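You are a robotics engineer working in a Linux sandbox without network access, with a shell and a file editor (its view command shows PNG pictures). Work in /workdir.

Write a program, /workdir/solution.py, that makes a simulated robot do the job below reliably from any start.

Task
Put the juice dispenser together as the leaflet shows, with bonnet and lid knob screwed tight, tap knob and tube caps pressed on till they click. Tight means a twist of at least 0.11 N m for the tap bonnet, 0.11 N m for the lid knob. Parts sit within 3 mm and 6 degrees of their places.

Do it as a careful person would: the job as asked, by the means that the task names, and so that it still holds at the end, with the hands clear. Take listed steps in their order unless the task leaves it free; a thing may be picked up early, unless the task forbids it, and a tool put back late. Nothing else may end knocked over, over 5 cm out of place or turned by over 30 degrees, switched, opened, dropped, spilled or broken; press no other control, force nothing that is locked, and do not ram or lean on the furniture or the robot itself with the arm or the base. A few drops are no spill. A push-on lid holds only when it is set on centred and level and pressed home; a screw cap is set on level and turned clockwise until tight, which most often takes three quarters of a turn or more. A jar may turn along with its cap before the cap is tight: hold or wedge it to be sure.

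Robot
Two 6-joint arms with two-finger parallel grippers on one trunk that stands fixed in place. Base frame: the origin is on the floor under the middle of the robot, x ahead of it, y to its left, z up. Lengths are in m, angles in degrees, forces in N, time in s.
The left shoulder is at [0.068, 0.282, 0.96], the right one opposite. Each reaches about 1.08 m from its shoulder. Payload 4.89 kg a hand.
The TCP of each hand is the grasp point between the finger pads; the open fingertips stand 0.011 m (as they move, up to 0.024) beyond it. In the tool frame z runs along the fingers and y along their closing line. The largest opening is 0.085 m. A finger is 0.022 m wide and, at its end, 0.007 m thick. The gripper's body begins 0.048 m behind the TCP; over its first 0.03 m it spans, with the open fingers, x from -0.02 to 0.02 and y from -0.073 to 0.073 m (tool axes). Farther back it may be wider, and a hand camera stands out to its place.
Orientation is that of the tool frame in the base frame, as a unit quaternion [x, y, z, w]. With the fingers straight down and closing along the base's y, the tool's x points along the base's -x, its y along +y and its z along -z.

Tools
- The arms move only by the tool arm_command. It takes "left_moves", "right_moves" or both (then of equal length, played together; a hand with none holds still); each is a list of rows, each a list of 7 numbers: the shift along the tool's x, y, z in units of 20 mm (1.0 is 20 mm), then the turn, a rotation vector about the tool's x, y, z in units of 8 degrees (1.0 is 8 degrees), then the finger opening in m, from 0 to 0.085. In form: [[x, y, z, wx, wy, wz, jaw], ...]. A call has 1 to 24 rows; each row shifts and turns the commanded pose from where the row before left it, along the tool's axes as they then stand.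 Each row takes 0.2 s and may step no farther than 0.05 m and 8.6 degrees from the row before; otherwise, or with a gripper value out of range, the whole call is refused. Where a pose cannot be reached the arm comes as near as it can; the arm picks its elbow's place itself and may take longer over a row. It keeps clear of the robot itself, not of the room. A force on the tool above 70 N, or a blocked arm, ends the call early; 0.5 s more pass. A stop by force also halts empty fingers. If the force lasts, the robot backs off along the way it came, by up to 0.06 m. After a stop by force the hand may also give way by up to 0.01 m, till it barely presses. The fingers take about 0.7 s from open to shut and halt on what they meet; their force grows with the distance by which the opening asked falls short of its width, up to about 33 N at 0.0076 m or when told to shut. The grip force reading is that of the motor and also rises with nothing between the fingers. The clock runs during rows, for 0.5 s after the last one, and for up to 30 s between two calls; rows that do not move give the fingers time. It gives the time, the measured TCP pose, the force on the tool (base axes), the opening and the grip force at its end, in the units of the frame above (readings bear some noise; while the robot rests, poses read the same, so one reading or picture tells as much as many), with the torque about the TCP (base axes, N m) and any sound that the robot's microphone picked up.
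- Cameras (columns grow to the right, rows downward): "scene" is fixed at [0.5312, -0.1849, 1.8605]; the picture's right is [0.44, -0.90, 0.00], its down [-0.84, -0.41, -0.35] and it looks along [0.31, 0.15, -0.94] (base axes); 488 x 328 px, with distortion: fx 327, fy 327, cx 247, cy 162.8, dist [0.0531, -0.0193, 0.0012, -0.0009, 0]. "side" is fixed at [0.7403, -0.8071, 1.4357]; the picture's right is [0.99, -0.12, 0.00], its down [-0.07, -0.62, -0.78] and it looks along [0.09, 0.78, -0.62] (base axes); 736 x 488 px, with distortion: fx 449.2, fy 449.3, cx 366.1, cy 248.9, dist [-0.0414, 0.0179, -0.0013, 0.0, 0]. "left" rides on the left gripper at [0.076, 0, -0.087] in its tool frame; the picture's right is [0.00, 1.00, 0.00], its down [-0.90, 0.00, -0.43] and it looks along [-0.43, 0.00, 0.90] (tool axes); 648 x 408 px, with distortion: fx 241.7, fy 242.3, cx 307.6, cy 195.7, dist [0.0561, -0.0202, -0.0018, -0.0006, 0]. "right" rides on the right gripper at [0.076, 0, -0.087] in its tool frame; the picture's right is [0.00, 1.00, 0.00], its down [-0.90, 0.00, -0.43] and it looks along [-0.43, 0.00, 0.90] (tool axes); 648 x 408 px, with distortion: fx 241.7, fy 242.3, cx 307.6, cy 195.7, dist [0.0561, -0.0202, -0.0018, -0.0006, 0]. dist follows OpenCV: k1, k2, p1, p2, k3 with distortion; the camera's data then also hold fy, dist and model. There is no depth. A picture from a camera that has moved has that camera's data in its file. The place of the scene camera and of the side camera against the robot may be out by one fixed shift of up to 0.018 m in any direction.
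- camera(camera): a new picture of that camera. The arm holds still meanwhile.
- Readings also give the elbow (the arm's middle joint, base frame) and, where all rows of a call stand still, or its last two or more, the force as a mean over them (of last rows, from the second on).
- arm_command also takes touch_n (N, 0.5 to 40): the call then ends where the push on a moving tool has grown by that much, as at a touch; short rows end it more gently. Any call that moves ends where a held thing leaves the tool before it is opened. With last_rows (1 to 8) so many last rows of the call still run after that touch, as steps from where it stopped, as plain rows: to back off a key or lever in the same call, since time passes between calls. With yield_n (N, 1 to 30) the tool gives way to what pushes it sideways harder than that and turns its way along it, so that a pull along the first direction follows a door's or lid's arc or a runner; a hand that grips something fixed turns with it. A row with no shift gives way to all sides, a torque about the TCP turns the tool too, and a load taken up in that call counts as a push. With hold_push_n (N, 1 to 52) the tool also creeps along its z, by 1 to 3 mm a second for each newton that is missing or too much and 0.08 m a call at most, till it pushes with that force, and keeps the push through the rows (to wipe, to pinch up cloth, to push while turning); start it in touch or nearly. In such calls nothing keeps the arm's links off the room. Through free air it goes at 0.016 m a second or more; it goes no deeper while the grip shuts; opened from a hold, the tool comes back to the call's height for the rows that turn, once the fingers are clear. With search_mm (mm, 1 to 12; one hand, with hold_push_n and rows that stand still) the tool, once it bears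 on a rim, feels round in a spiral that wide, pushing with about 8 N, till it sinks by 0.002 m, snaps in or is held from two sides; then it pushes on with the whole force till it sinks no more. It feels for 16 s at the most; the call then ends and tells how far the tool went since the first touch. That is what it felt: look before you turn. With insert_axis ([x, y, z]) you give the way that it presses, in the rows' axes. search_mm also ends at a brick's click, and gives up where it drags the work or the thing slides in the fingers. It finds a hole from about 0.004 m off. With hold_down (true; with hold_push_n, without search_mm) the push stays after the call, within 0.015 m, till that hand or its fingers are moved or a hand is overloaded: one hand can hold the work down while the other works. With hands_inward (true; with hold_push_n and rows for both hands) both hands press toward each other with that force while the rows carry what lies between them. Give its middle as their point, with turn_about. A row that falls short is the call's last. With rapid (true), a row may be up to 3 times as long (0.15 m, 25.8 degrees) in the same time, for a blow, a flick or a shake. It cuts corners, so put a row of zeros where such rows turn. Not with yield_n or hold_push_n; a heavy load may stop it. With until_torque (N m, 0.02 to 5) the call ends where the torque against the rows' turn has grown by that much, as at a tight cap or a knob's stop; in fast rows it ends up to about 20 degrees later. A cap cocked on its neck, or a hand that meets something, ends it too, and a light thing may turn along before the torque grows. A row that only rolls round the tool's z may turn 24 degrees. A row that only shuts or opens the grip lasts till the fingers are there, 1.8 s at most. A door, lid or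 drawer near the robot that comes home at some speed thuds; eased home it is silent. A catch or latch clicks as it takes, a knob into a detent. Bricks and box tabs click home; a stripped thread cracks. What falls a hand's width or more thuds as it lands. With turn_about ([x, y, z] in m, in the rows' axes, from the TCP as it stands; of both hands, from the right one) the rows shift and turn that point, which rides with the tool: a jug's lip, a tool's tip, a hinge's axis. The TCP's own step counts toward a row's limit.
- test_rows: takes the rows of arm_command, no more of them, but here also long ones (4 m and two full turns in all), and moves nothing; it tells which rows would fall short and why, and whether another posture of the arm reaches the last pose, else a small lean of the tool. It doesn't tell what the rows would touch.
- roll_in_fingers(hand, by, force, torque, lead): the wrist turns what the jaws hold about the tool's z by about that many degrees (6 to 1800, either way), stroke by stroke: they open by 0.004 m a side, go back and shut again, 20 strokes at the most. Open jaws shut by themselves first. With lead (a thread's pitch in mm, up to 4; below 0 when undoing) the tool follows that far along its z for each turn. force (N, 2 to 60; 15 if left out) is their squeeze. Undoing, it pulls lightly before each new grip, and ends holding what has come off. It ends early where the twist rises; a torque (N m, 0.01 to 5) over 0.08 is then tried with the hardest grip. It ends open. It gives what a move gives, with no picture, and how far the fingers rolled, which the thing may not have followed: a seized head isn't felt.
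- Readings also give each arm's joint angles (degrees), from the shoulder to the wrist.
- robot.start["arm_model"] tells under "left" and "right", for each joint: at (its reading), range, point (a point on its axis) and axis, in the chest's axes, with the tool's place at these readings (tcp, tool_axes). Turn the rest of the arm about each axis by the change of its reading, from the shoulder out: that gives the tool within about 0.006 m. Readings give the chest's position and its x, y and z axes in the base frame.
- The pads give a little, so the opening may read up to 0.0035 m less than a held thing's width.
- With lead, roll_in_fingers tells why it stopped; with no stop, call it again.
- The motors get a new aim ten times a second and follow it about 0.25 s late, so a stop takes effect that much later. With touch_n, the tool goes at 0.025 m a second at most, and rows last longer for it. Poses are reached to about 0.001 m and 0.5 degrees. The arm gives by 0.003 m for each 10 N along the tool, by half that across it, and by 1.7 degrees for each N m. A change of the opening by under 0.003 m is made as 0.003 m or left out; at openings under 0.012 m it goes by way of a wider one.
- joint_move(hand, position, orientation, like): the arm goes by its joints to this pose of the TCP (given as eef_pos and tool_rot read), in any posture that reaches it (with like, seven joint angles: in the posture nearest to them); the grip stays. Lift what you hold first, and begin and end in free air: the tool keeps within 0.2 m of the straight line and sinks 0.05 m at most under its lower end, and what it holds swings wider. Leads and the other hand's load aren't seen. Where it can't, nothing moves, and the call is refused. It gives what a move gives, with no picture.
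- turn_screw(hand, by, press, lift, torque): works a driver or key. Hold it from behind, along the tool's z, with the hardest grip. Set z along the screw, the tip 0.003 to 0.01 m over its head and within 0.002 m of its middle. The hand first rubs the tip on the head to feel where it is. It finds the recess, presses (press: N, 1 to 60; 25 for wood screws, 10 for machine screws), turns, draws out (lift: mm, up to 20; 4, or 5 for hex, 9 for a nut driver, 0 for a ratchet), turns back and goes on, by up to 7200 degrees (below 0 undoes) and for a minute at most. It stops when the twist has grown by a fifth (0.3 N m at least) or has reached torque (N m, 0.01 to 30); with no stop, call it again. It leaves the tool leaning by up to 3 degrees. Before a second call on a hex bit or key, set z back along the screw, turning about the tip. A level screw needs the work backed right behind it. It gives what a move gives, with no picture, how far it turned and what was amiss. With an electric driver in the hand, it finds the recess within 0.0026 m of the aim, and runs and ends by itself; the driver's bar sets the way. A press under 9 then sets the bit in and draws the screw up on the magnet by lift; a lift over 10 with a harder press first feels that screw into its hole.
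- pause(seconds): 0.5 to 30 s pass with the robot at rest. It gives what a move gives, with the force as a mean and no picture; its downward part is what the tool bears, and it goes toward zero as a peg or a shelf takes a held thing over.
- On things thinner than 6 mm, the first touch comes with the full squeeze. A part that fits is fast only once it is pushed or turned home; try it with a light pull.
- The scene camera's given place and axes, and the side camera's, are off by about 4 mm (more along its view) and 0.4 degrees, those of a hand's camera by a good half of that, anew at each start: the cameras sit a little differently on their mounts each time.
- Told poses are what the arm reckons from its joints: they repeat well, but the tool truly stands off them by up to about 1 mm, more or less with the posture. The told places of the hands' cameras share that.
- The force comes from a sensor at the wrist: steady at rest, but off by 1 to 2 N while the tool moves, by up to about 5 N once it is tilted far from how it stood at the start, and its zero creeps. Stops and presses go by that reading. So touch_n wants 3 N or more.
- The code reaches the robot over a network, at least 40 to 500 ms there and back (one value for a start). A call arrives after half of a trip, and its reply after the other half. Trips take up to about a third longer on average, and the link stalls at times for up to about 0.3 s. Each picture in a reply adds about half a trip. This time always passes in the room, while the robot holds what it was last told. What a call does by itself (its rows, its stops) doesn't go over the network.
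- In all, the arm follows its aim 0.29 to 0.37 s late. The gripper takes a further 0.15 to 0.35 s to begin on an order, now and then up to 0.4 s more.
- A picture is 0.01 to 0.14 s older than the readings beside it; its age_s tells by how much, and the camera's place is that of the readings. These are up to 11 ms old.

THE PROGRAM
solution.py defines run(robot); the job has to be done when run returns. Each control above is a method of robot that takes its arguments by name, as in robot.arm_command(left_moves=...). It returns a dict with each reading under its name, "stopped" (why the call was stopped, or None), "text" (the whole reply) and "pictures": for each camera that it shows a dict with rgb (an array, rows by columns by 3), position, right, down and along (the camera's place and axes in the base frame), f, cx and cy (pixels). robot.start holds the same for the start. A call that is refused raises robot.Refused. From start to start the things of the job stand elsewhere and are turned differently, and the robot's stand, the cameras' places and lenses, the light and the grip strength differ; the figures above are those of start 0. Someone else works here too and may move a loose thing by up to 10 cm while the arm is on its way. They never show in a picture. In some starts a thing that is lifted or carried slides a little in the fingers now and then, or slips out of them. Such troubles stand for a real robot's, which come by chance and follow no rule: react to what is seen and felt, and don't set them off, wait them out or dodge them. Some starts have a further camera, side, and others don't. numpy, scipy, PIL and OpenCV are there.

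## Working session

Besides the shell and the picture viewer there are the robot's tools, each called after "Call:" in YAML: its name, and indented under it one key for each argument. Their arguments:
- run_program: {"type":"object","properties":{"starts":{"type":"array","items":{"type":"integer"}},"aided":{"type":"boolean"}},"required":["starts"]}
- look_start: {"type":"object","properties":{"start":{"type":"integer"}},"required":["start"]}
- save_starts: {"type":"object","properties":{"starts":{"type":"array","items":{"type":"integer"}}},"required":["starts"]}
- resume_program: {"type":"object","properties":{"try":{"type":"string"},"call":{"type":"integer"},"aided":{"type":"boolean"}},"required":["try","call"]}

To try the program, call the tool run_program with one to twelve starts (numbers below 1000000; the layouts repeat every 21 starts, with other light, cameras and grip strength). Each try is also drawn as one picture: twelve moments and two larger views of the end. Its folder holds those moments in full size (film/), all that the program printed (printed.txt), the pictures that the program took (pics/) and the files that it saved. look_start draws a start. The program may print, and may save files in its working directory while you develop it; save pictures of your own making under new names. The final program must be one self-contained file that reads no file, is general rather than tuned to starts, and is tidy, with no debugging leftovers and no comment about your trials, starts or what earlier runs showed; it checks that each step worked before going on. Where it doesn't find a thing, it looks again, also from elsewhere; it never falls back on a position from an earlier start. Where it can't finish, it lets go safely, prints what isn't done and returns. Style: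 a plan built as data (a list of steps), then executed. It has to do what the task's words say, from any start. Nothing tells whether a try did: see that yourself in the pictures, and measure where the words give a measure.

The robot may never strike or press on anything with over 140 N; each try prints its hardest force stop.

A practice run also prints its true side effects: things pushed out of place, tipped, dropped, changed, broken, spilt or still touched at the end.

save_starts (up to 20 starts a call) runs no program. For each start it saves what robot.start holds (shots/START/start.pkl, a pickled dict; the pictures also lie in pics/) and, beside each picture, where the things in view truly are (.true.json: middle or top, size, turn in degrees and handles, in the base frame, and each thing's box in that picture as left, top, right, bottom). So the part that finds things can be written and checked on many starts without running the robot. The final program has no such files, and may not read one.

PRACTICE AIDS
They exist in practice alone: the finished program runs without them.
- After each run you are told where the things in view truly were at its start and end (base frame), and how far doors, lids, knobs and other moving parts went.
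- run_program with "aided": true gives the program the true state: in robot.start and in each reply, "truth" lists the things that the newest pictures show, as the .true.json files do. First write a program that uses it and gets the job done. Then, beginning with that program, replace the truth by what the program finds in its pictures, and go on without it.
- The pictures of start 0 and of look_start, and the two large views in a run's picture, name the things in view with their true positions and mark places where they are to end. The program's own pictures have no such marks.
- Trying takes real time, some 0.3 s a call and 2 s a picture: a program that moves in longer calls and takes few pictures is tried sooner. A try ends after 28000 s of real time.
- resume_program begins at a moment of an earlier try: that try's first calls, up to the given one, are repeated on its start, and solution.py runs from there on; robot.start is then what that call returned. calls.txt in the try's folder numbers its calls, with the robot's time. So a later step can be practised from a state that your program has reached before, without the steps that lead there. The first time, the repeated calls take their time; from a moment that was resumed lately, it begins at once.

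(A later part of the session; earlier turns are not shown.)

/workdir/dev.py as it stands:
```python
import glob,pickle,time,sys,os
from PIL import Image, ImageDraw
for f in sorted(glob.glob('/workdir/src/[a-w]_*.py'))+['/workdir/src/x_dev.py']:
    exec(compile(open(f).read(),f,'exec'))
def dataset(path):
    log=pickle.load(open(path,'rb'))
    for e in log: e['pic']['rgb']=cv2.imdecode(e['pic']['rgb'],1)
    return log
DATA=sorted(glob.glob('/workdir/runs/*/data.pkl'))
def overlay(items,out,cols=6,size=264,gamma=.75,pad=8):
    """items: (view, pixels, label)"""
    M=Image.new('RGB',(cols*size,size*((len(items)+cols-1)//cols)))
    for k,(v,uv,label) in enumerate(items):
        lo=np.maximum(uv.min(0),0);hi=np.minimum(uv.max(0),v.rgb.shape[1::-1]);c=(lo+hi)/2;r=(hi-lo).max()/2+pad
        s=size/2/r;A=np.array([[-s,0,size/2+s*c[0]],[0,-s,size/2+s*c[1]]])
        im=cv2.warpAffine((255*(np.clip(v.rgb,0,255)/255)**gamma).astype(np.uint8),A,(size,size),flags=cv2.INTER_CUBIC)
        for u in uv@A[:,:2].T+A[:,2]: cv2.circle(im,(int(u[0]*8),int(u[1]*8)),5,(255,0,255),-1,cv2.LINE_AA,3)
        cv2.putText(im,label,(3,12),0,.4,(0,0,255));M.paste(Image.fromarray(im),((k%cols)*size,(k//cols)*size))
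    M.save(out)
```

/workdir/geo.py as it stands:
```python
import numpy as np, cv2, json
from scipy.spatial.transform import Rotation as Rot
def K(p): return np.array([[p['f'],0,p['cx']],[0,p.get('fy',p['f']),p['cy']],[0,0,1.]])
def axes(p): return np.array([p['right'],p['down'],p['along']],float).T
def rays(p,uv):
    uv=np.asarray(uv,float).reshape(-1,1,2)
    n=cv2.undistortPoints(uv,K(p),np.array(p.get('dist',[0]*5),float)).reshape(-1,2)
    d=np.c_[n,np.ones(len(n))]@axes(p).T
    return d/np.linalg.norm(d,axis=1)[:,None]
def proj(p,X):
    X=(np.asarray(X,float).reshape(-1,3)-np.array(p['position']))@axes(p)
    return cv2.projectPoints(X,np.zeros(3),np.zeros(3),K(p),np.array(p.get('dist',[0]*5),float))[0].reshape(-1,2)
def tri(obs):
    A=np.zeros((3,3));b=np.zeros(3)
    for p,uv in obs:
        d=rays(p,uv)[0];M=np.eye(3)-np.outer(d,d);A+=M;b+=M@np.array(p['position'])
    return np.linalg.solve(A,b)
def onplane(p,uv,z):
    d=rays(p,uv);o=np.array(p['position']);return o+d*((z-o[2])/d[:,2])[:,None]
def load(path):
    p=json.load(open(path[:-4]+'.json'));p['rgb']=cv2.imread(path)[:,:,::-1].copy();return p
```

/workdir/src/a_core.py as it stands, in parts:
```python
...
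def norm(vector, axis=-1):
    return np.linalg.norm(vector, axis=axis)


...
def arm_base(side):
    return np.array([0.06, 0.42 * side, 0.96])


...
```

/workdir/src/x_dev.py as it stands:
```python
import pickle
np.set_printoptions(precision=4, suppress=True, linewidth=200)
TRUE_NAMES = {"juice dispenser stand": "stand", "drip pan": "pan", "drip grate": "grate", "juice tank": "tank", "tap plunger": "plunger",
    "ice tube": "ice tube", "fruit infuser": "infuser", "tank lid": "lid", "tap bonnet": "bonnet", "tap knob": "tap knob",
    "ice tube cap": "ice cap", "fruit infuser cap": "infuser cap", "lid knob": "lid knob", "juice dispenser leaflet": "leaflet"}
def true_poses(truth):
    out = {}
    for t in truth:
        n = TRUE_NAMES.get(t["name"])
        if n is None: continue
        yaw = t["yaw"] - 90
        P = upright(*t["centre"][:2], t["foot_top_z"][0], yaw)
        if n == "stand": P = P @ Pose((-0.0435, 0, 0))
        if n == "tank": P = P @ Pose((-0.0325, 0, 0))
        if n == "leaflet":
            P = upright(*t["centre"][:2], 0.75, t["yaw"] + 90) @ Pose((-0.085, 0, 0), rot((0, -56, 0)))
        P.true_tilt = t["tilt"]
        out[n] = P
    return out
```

```bash
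cd /workdir && cat fh.py bundle.py fitdim.py; ls runs v | head -120
```

```text
from dev import *
med=pickle.load(open('v/med.pkl','rb'))
RC=rot((0,-25.52,0))@rot((0,0,90))
TOLD={'left':Pose(np.array([76.14,-0.08,-87.95])*MM,RC),'right':Pose(np.array([74.55,0.16,-86.35])*MM,RC)}
def mount(x): return Pose(x[:3]*MM,rot(x[3:]))
SD=np.array([2.3]*3+[.25]*3)
V=View(next(iter(med.values())))
def pr(pose,X): return V.project(X*MM,pose)
# reference picture: start 0, right hand
pts=np.array([[11,-42.6,-26.5],[-11,-42.6,-26.5],[11,42.6,-26.5],[-11,42.6,-26.5],[9.5,-42.6,10.7],[9.5,42.6,10.7]])
uv=np.array([[169.5,295.7],[183.7,340],[434.2,295.5],[425.8,339.3],[212.2,234.8],[395.5,234.5]])
r=least_squares(lambda x:np.r_[(pr(TOLD['right']@mount(x),pts)-uv).ravel(),x/SD*.5],np.zeros(6));print(r.x,r.fun)
ref=TOLD['right']@mount(r.x)
def back(u,axis,val):
    n=cv2.undistortPoints(np.array([[u]],float),np.array([[V.focal[0],0,V.centre[0]],[0,V.focal[1],V.centre[1]],[0,0,1]]),V.dist)[0,0]
    d=ref.R@np.r_[n,1];o=ref.p/MM;return o+d*(val-o[axis])/d[axis]
segs=[((216,274),(187,334),0,-11),((213.3,240),(217,259),1,-42.6),((198,234.7),(210,234.7),0,10),((158,273.5),(139,297),0,6.5),((80,325.5),(103,319),0,7.5),((9,350.3),(21,338),0,13.5),((171,350),(184.5,395),0,19.5),((240,372),(265,371.3),0,30),((271,372),(296,379.7),0,30)]
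O=np.array([np.r_[back(a,k,v),back(b,k,v)] for a,b,k,v in segs]);O[:,[1,4]]*=-1
def outline(O):
    t=np.linspace(0,1,8)[:,None,None];X=(O[:,:3]+t*(O[:,3:]-O[:,:3])).transpose(1,0,2).reshape(-1,3);T=np.repeat(O[:,3:]-O[:,:3],8,0)
    return np.vstack([X,X*[1,-1,1]]),np.vstack([T,T*[1,-1,1]])
def normals(pose,X,T):
    u=pr(pose,X);t=pr(pose,X+1e-3*T)-u;t/=norm(t)[:,None];return u,np.c_[-t[:,1],t[:,0]]
import fitdim
X,T=outline(O);ms={};grid=np.array(list(product(np.arange(-7,7.1,.7),repeat=3)))
for k,p in med.items():
    v=View(p);g=cv2.GaussianBlur(v.tone.mean(2),(0,0),1.0);gx,gy=cv2.Sobel(g,5,1,0),cv2.Sobel(g,5,0,1)
    u,n=normals(TOLD[k[1]],X,T);U=v.project(X*MM-(grid*MM@RC.T)[:,None],TOLD[k[1]])
    s=np.sqrt(np.abs(v.sample(gx,U)*n[:,0]+v.sample(gy,U)*n[:,1])).mean(1);ms[k]=np.r_[grid[s.argmax()],0,0,0]
keys=list(med);O0=O.copy()
for sig in(2,1.2,1,1):
    X,T=outline(O);E=[]
    for k in keys:
        u,n=normals(TOLD[k[1]]@mount(ms[k]),X,T);E.append((n,)+fitdim.edges(med[k],u,n,sig))
    def res(x):
        O=x[:O0.size].reshape(O0.shape);X,T=outline(O);out=[(O-O0).ravel()/4*.3,(O[0,[0,3]]+11)*3,(O[0,[1,4]]-42.6)*3,(O[1,[1,4]]-42.6)*3]
        for k,m,(n,e,w) in zip(keys,x[O0.size:].reshape(-1,6),E): out+=[((pr(TOLD[k[1]]@mount(m),X)-e)*n).sum(1)*w,m/SD*.3]
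        return np.concatenate(out)
    r=least_squares(res,np.r_[O.ravel(),np.ravel([ms[k] for k in keys])],loss='soft_l1',f_scale=.3,max_nfev=8)
    O=r.x[:O0.size].reshape(O0.shape);M=r.x[O0.size:].reshape(-1,6);ms=dict(zip(keys,M));print(np.median(abs(r.fun)))
print(O.round(2));print(M.mean(0),M.std(0))
X,T=outline(O);R=np.array([((pr(TOLD[k[1]]@mount(ms[k]),X)-e)*n).sum(1) for k,(n,e,w) in zip(keys,E)]).reshape(len(keys),2,-1,8)
print(R.mean(3).std(0).round(2));print(R.mean((0,3)).round(2))
pickle.dump((O,ms),open('v/hand.pkl','wb'))
from dev import *
import copy
O,ms=pickle.load(open('v/hand.pkl','rb'))
def getd(s,a): return getattr(s,a[0]) if len(a)==1 else getattr(s,a[0])[a[1]]
def setd(s,a,x):
    if len(a)==1: setattr(s,a[0],x)
    else: t=list(getattr(s,a[0]));t[a[1]]=x;setattr(s,a[0],tuple(t))
dims={}
for n,S in SHAPES.items():
    dims[n]=[]
    if n=='leaflet': continue
    for i,s in enumerate(S):
        if not s.edges: continue
        L=[('r',)] if s.r else [('half',0),('half',1)]
        if 'top' in s.edges: L+=[('z1',)]
        if 'foot' in s.edges: L+=[('z0',)]
        if 'bore' in s.edges: L+=[('wall',)]
        if n=='stand' and i<2 or n=='tank' and i==3: L+=[('at',0)]
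        if n=='tank' and i in(1,2): L+=[('at',0),('at',1)]
        if n=='grate' and i: L+=[('at',1)]
        dims[n]+=[(i,a) for a in L]
idx={};x0=[];sd=[]
def par(k,v,s):
    if k not in idx: idx[k]=np.arange(len(x0),len(x0)+len(v));x0.extend(v);sd.extend(s)
    return idx[k]
obs=[]
for n in dims:
    if dims[n]: par(n,[getd(SHAPES[n][i],a) for i,a in dims[n]],[1.0]*len(dims[n]))
for f in DATA:
    for e in dataset(f):
        if e['cam']=='scene' or e['tag']=='survey': continue
        T=true_poses(e['truth']);v=View(e['pic'],None,e['width']);v.tone=None;v.rgb=v.rgb.astype(np.float16)
        for n,P in T.items():
            if n=='leaflet' or norm(P.p-v.told.p)>(0.36 if n in('tank','stand','lid') else 0.25): continue
            if not v.sees(v.project(P.p[None]+0.01*UP))[0] and n!=e['tag']: continue
            i=par((f,e['cam']),list(ms[f,e['cam']][:3])+[0,0,0],[2]*3+[.2]*3)
            j=par((f,e['cam'],n,tuple(P.p.round(2))),[0,0,0,0],[.7,.7,.5,.4])
            obs.append(dict(v=v,n=n,P=P,i=i,j=j,T=T,f=f))
x0=np.array(x0,float);sd=np.array(sd);x=x0.copy();print(len(obs),len(x))
def state(o,x):
    for (i,a),val in zip(dims[o['n']],x[idx[o['n']]]): setd(SHAPES[o['n']][i],a,val)
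    m=x[o['i']];d=x[o['j']];return o['v'].told@Pose(m[:3]*MM,rot(m[3:])),o['P'].turned(d[3]).shifted(d[:3]*MM)
for it,sig in enumerate((1.5,1.2,1,.8,.8,.7)):
    H=np.diag(1/sd**2);g=(x0-x)/sd**2;rs=[];items=[]
    for o in obs:
        v=copy.copy(o['v']);v.rgb=v.rgb.astype(np.float32);n=o['n'];v.pose,P=state(o,x)
        W=whole_outline(n,P,v);vis=in_sight(P@W[:,:3],v,{**o['T'],n:P})
        if vis.sum()<20: continue
        u,nr=v.trace(placed(P,W[vis]));off,w=v.edges(u,nr,sig);cols=np.r_[o['i'],o['j'],idx[n]];J=[]
        for k,c in enumerate(cols):
            y=x.copy();y[c]+=1e-4;C,Q=state(o,y);W2=W if k<10 else whole_outline(n,P,v)
            J.append(((v.project(Q@W2[vis,:3],C)-u)*nr).sum(1)/1e-4 if len(W2)==len(W) else 0*off)
        J=np.array(J).T;w=w/(1+(off/(sig*.6))**2)/1.0**2
        H[np.ix_(cols,cols)]+=J.T@(J*w[:,None]);g[cols]+=J.T@(w*off);rs.append(off);o['u']=u;o['off']=off
    x+=np.linalg.solve(H,g);print(it,np.median(abs(np.concatenate(rs))))
for n in dims:
    if dims[n]: print(n,' '.join('%d%s=%.1f'%(i,''.join(map(str,a)),val) for (i,a),val in zip(dims[n],x[idx[n]])))
M={k:x[i] for k,i in idx.items() if isinstance(k,tuple) and len(k)==2};A=np.array(list(M.values()));B=np.array([ms[k] for k in M])
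print(A.mean(0),A.std(0));print((A-B).mean(0),(A-B).std(0));print(np.sqrt(np.diag(np.linalg.inv(H)))[idx[list(M)[0]]])
for n in dims:
    D=np.array([x[i] for k,i in idx.items() if isinstance(k,tuple) and len(k)==4 and k[2]==n])
    if len(D): print(n,D.mean(0).round(2),D.std(0).round(2))
pickle.dump(M,open('v/mounts.pkl','wb'))
it=[]
for n in list(dims)[:-1]:
    L=[o for o in obs if o['n']==n and 'u' in o];L.sort(key=lambda o:norm(o['P'].p-o['v'].told.p))
    for o in (L[1],L[6]): o['v'].rgb=o['v'].rgb.astype(np.float32);it.append((o['v'],o['u'],n))
overlay(it[2:],'v/a.png')
from geo import *
from scipy.optimize import least_squares
from scipy.ndimage import map_coordinates
from PIL import Image, ImageDraw
np.set_printoptions(precision=4,suppress=True,linewidth=200)
def ring(c,r,z,n=48,a0=0,a1=360,half=None,cam=None):
    if half is not None:
        b=np.degrees(np.arctan2(cam[1]-c[1],cam[0]-c[0]))+(180 if half=='far' else 0);a0,a1=b-70,b+70;n//=2
    a=np.radians(a0+(a1-a0)*(np.arange(n)+.5)/n)
    return np.c_[c[0]+r*np.cos(a),c[1]+r*np.sin(a),np.full(n,z),-np.sin(a),np.cos(a),np.zeros(n)]
def line(a,b,n=12):
    a=np.array(a,float);b=np.array(b,float);t=(np.arange(n)+1)/(n+1);d=(b-a)/np.linalg.norm(b-a)
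    return np.c_[a+t[:,None]*(b-a),np.tile(d,(n,1))]
def sides(c,r,z0,z1,cam,n=6):
    d=cam[:2]-np.array(c);b=np.arctan2(d[1],d[0]);s=np.arccos(min(1,r/np.linalg.norm(d)))
    return np.vstack([line((c[0]+r*np.cos(b+k*s),c[1]+r*np.sin(b+k*s),z0),(c[0]+r*np.cos(b+k*s),c[1]+r*np.sin(b+k*s),z1),n) for k in(-1,1)])
def rect(c,hx,hy,z,n=12):
    P=[(c[0]+a*hx,c[1]+b*hy,z) for a,b in((-1,-1),(1,-1),(1,1),(-1,1))]
    return np.vstack([line(P[i],P[(i+1)%4],n) for i in range(4)])
def corrected(p,v,h):
    A=axes(p);q=dict(p);q['position']=np.array(p['position'])+A@np.array([v[h+k] for k in('tx','ty','tz')])/1000
    A=A@Rot.from_rotvec([v[h+k] for k in('rx','ry','rz')],degrees=True).as_matrix();q['right'],q['down'],q['along']=A.T;return q
def pts(v,name,model,p,h):
    q=corrected(p,v,h);R=Rot.from_euler('z',v.get(name+'_a',0),degrees=True).as_matrix();o=np.array([v[name+'_x'],v[name+'_y'],740+v['table']])/1000
    cam=(q['position']-o)@R*1000
    M=np.vstack(model(v,cam));X=M[:,:3]/1000@R.T+o;T=M[:,3:]@R.T
    uv=proj(q,X);t=proj(q,X+1e-4*T)-uv;t/=np.linalg.norm(t,axis=1)[:,None]
    return uv,np.c_[-t[:,1],t[:,0]]
def edges(p,uv,n,sig):
    if 'g' not in p: p['g']=cv2.GaussianBlur(np.log(p['rgb'].astype(np.float32)+25),(0,0),0.6)
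    s=np.arange(-3*sig-1,3*sig+1.01,0.25);t=np.c_[n[:,1],-n[:,0]]
    pr=0
    for k in(-1.5,0,1.5):
        P=(uv[:,None]+s[None,:,None]*n[:,None]+k*t[:,None]).astype(np.float32)
        pr=pr+cv2.remap(p['g'],P[...,0],P[...,1],cv2.INTER_CUBIC)/3
    g=np.linalg.norm(pr[:,4:]-pr[:,:-4],axis=2);s=s[2:-2]
    pk=(g[:,1:-1]>=g[:,:-2])&(g[:,1:-1]>g[:,2:])
    sc=pk*np.sqrt(g[:,1:-1])*np.exp(-.5*(s[1:-1]/sig)**2);i=sc.argmax(1)+1;r=np.arange(len(uv))
    a,b,c=g[r,i-1],g[r,i],g[r,i+1];off=s[i]+.25*.5*(a-c)/np.minimum(a-2*b+c,-1e-9)
    w=(sc.max(1)>0)*b**2/(b**2+.08**2)*((uv>3)&(uv<[645,405])).all(1)
    return uv+np.where(w>0,off,0)[:,None]*n,w
def solve(v,sd,obs,sigs=(3,2,1.5,1,1,.8)):
    keys=list(sd);x0=np.array([v[k] for k in keys],float);x=x0.copy();S=np.array([sd[k] for k in keys])
    for sig in sigs:
        v.update(zip(keys,x));E=[]
        for name,model,p,h in obs:
            uv,n=pts(v,name,model,p,h);E.append((n,)+edges(p,uv,n,sig))
        def res(x):
            v.update(zip(keys,x))
            return np.concatenate([((pts(v,*o)[0]-e)*n).sum(1)*w for o,(n,e,w) in zip(obs,E)]+[(x-x0)/S*.5])
        r=least_squares(res,x,loss='cauchy',f_scale=sig/2.5,max_nfev=6);x=r.x
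    v.update(zip(keys,x));print('mad',np.median(abs(r.fun)))
    return v
def show(v,obs,out,cols=5,size=320):
    M=Image.new('RGB',(cols*size,size*((len(obs)+cols-1)//cols)))
    for k,o in enumerate(obs):
        uv,n=pts(v,*o);lo=np.maximum(uv.min(0),0);hi=np.minimum(uv.max(0),[648,408]);c=(lo+hi)/2;r=(hi-lo).max()/2+8
        s=size/2/r;A=np.array([[-s,0,size/2+s*c[0]],[0,-s,size/2+s*c[1]]])
        im=cv2.warpAffine((255*(o[2]['rgb']/255)**.75).astype(np.uint8),A,(size,size),flags=cv2.INTER_CUBIC)
        for u in uv@A[:,:2].T+A[:,2]: cv2.circle(im,(int(u[0]*8),int(u[1]*8)),7,(255,0,255),-1,cv2.LINE_AA,3)
        M.paste(Image.fromarray(im),((k%cols)*size,(k//cols)*size))
    M.save(out)
runs:
002_start20
003_start0
005_start0
006_start0
007_start4
008_start4
009_start42
009_start43
009_start44
009_start45
009_start47
009_start48
009_start49
009_start50
009_start51
009_start52

v:
a.png
b.png
c.png
hand.pkl
leaf.png
med.pkl
mounts.pkl
scenes0.png
scenes1.png
```

View /workdir/start0/pics/000_side.png

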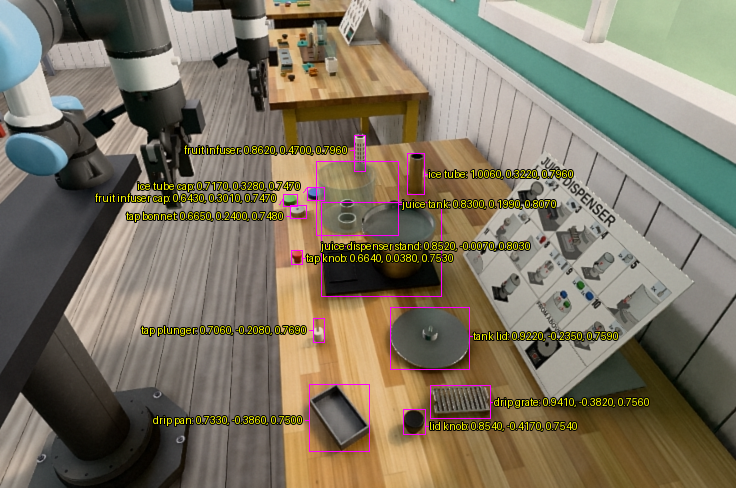

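View /workdir/start0/pics/000_scene.png

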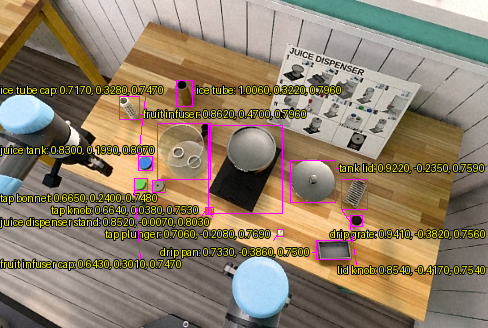

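```bash
cd /workdir && ls shots/0 shots/0/pics && cat > lay.py <<'E'
from dev import *
import json
def layout(s):
    T={}
    for k in (s,s+21):
        for f in glob.glob(f'/workdir/shots/{k}/**/*.true.json',recursive=True):
            j=json.load(open(f)); j=j if isinstance(j,list) else j.get('things',j)
            T.update(true_poses(j))
    return T
if __name__=='__main__':
  for s in range(21):
    T=layout(s);P=T['stand']
    r=[norm((P.p-arm_base(k))[:2]) for k in(1,-1)];t=[norm((P@(0.125,0,0)-arm_base(k))[:2]) for k in(1,-1)]
    far=[(n,round(min(norm((Q.p-arm_base(k))[:2]) for k in(1,-1)),2)) for n,Q in T.items() if n not in('leaflet','stand')]
    print(s,len(T),P.p[:2].round(2),round(P.yaw),np.round(r,2),np.round(t,2),[f for f in far if f[1]>.9])
E
python3 lay.py; cat runs/008_start4/calls.txt | head; cat src/y_servo.py
```

```text
shots/0:
pics
start.pkl

shots/0/pics:
000_left.json
000_left.png
000_left.true.json
000_right.json
000_right.png
000_right.true.json
000_scene.json
000_scene.png
000_scene.true.json
000_side.json
000_side.png
000_side.true.json
0 13 [ 0.9  -0.01] -179 [0.94 0.93] [0.83 0.82] [('ice tube', np.float64(0.95))]
1 13 [ 0.74 -0.25] -12 [0.95 0.7 ] [1.06 0.81] [('ice cap', np.float64(0.93))]
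2 13 [0.82 0.23] -164 [0.78 1.  ] [0.67 0.89] []
3 13 [0.84 0.15] -163 [0.82 0.96] [0.72 0.85] [('infuser', np.float64(0.95))]
4 13 [0.91 0.03] 2 [0.93 0.96] [1.05 1.07] []
5 13 [0.83 0.14] 179 [0.82 0.95] [0.7  0.86] []
6 13 [ 0.84 -0.08] 174 [0.93 0.85] [0.82 0.75] [('plunger', np.float64(1.04)), ('ice tube', np.float64(0.99))]
7 13 [ 0.86 -0.09] 165 [0.95 0.86] [0.83 0.76] [('infuser', np.float64(0.98))]
8 13 [0.86 0.27] -169 [0.81 1.05] [0.7  0.94] [('lid', np.float64(0.95)), ('lid knob', np.float64(0.92))]
9 13 [ 0.87 -0.06] 163 [0.95 0.89] [0.82 0.8 ] [('tank', np.float64(0.91)), ('ice tube', np.float64(0.98)), ('tap knob', np.float64(1.03))]
10 13 [ 0.88 -0.07] 178 [0.96 0.89] [0.85 0.78] [('infuser', np.float64(0.98))]
11 13 [0.82 0.06] -178 [0.84 0.9 ] [0.73 0.8 ] [('plunger', np.float64(0.99)), ('ice tube', np.float64(0.93))]
12 13 [0.9  0.13] -167 [0.89 1.01] [0.79 0.89] [('ice tube', np.float64(0.93)), ('lid knob', np.float64(0.97))]
13 13 [0.79 0.02] 1 [0.83 0.85] [0.94 0.96] [('tank', np.float64(0.93))]
14 13 [0.79 0.03] -4 [0.83 0.86] [0.95 0.96] [('ice tube', np.float64(0.95)), ('lid', np.float64(0.94))]
15 13 [0.84 0.01] 172 [0.88 0.89] [0.77 0.8 ] [('tank', np.float64(0.99)), ('ice tube', np.float64(1.06))]
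16 13 [ 0.9  -0.18] 170 [1.04 0.87] [0.92 0.76] [('tank', np.float64(1.01))]
17 13 [ 0.8  -0.16] 173 [0.94 0.78] [0.83 0.67] [('plunger', np.float64(0.93)), ('infuser', np.float64(0.94))]
18 13 [ 0.85 -0.04] -178 [0.91 0.87] [0.81 0.76] [('ice tube', np.float64(1.04)), ('tap knob', np.float64(0.91))]
19 13 [ 0.85 -0.09] 175 [0.94 0.85] [0.83 0.75] []
20 13 [ 0.89 -0.11] 173 [0.99 0.89] [0.87 0.78] [('tank', np.float64(0.96))]
1 2.5 s arm_command
2 3.6 s arm_command
3 4.7 s arm_command
4 5.8 s arm_command
5 6.8 s arm_command
6 8.5 s pause
7 10.2 s arm_command
8 11.9 s arm_command
9 13.0 s arm_command
10 14.1 s arm_command
def run(robot):
    room = Room(upright(0.96,0,0.74)); a = Arm(robot, "right", room)
    P = Pose((0.68,-0.3,0.85), tool_rot(0)); a.line(P); p0 = a.pose
    def show(t, d=(0,0,0)): print(t, ((a.pose.p-p0.p-d)*1000).round(1), rotvec(a.pose.R@p0.R.T).round(2), a.force, a.reply["clock"])
    Z=[0]*6+[0.085]
    for k in range(4): a.send([Z]); show("zero")
    a.read(robot.pause(seconds=1)); show("pause")
    for k in range(2): a.send([Z]*4); show("zero4")
    for k in range(6): a.send([[-0.025,0,0,0,0,0,0.085]]); show("x.5", (0.0005*(k+1),0,0))
    for k in range(6): a.send([[0.25,0,0,0,0,0,0.085]]); show("x-5", (0.003-0.005*(k+1),0,0))
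    for k in range(4): a.send([[0,0,0.25,0,0,0,0.085]]*2); show("z-10", (-0.027,0,-0.01*(k+1)))
    a.jaw=0.02
    for k in range(2):
        a.line(Pose((0.66,-0.3,0.78),P.R)); a.line(Pose((0.66,-0.3,0.75),P.R),step=(0.002,0.01)[k],touch_n=4); print(a.pose.p, a.force, a.width, tip_reach(a.width), a.reply["clock"])
        a.send([[0]*6+[0.02]]*3);print(a.pose.p, a.force)
        a.send([[0]*6+[0.02]]*5,hold_push_n=10);print(a.pose.p, a.force, a.reply["text"].split("\n")[0:1], a.reply.keys()-robot.start.keys())
        a.send([[0]*6+[0.02]]*3);print(a.pose.p, a.force)
    a.line(P)
```

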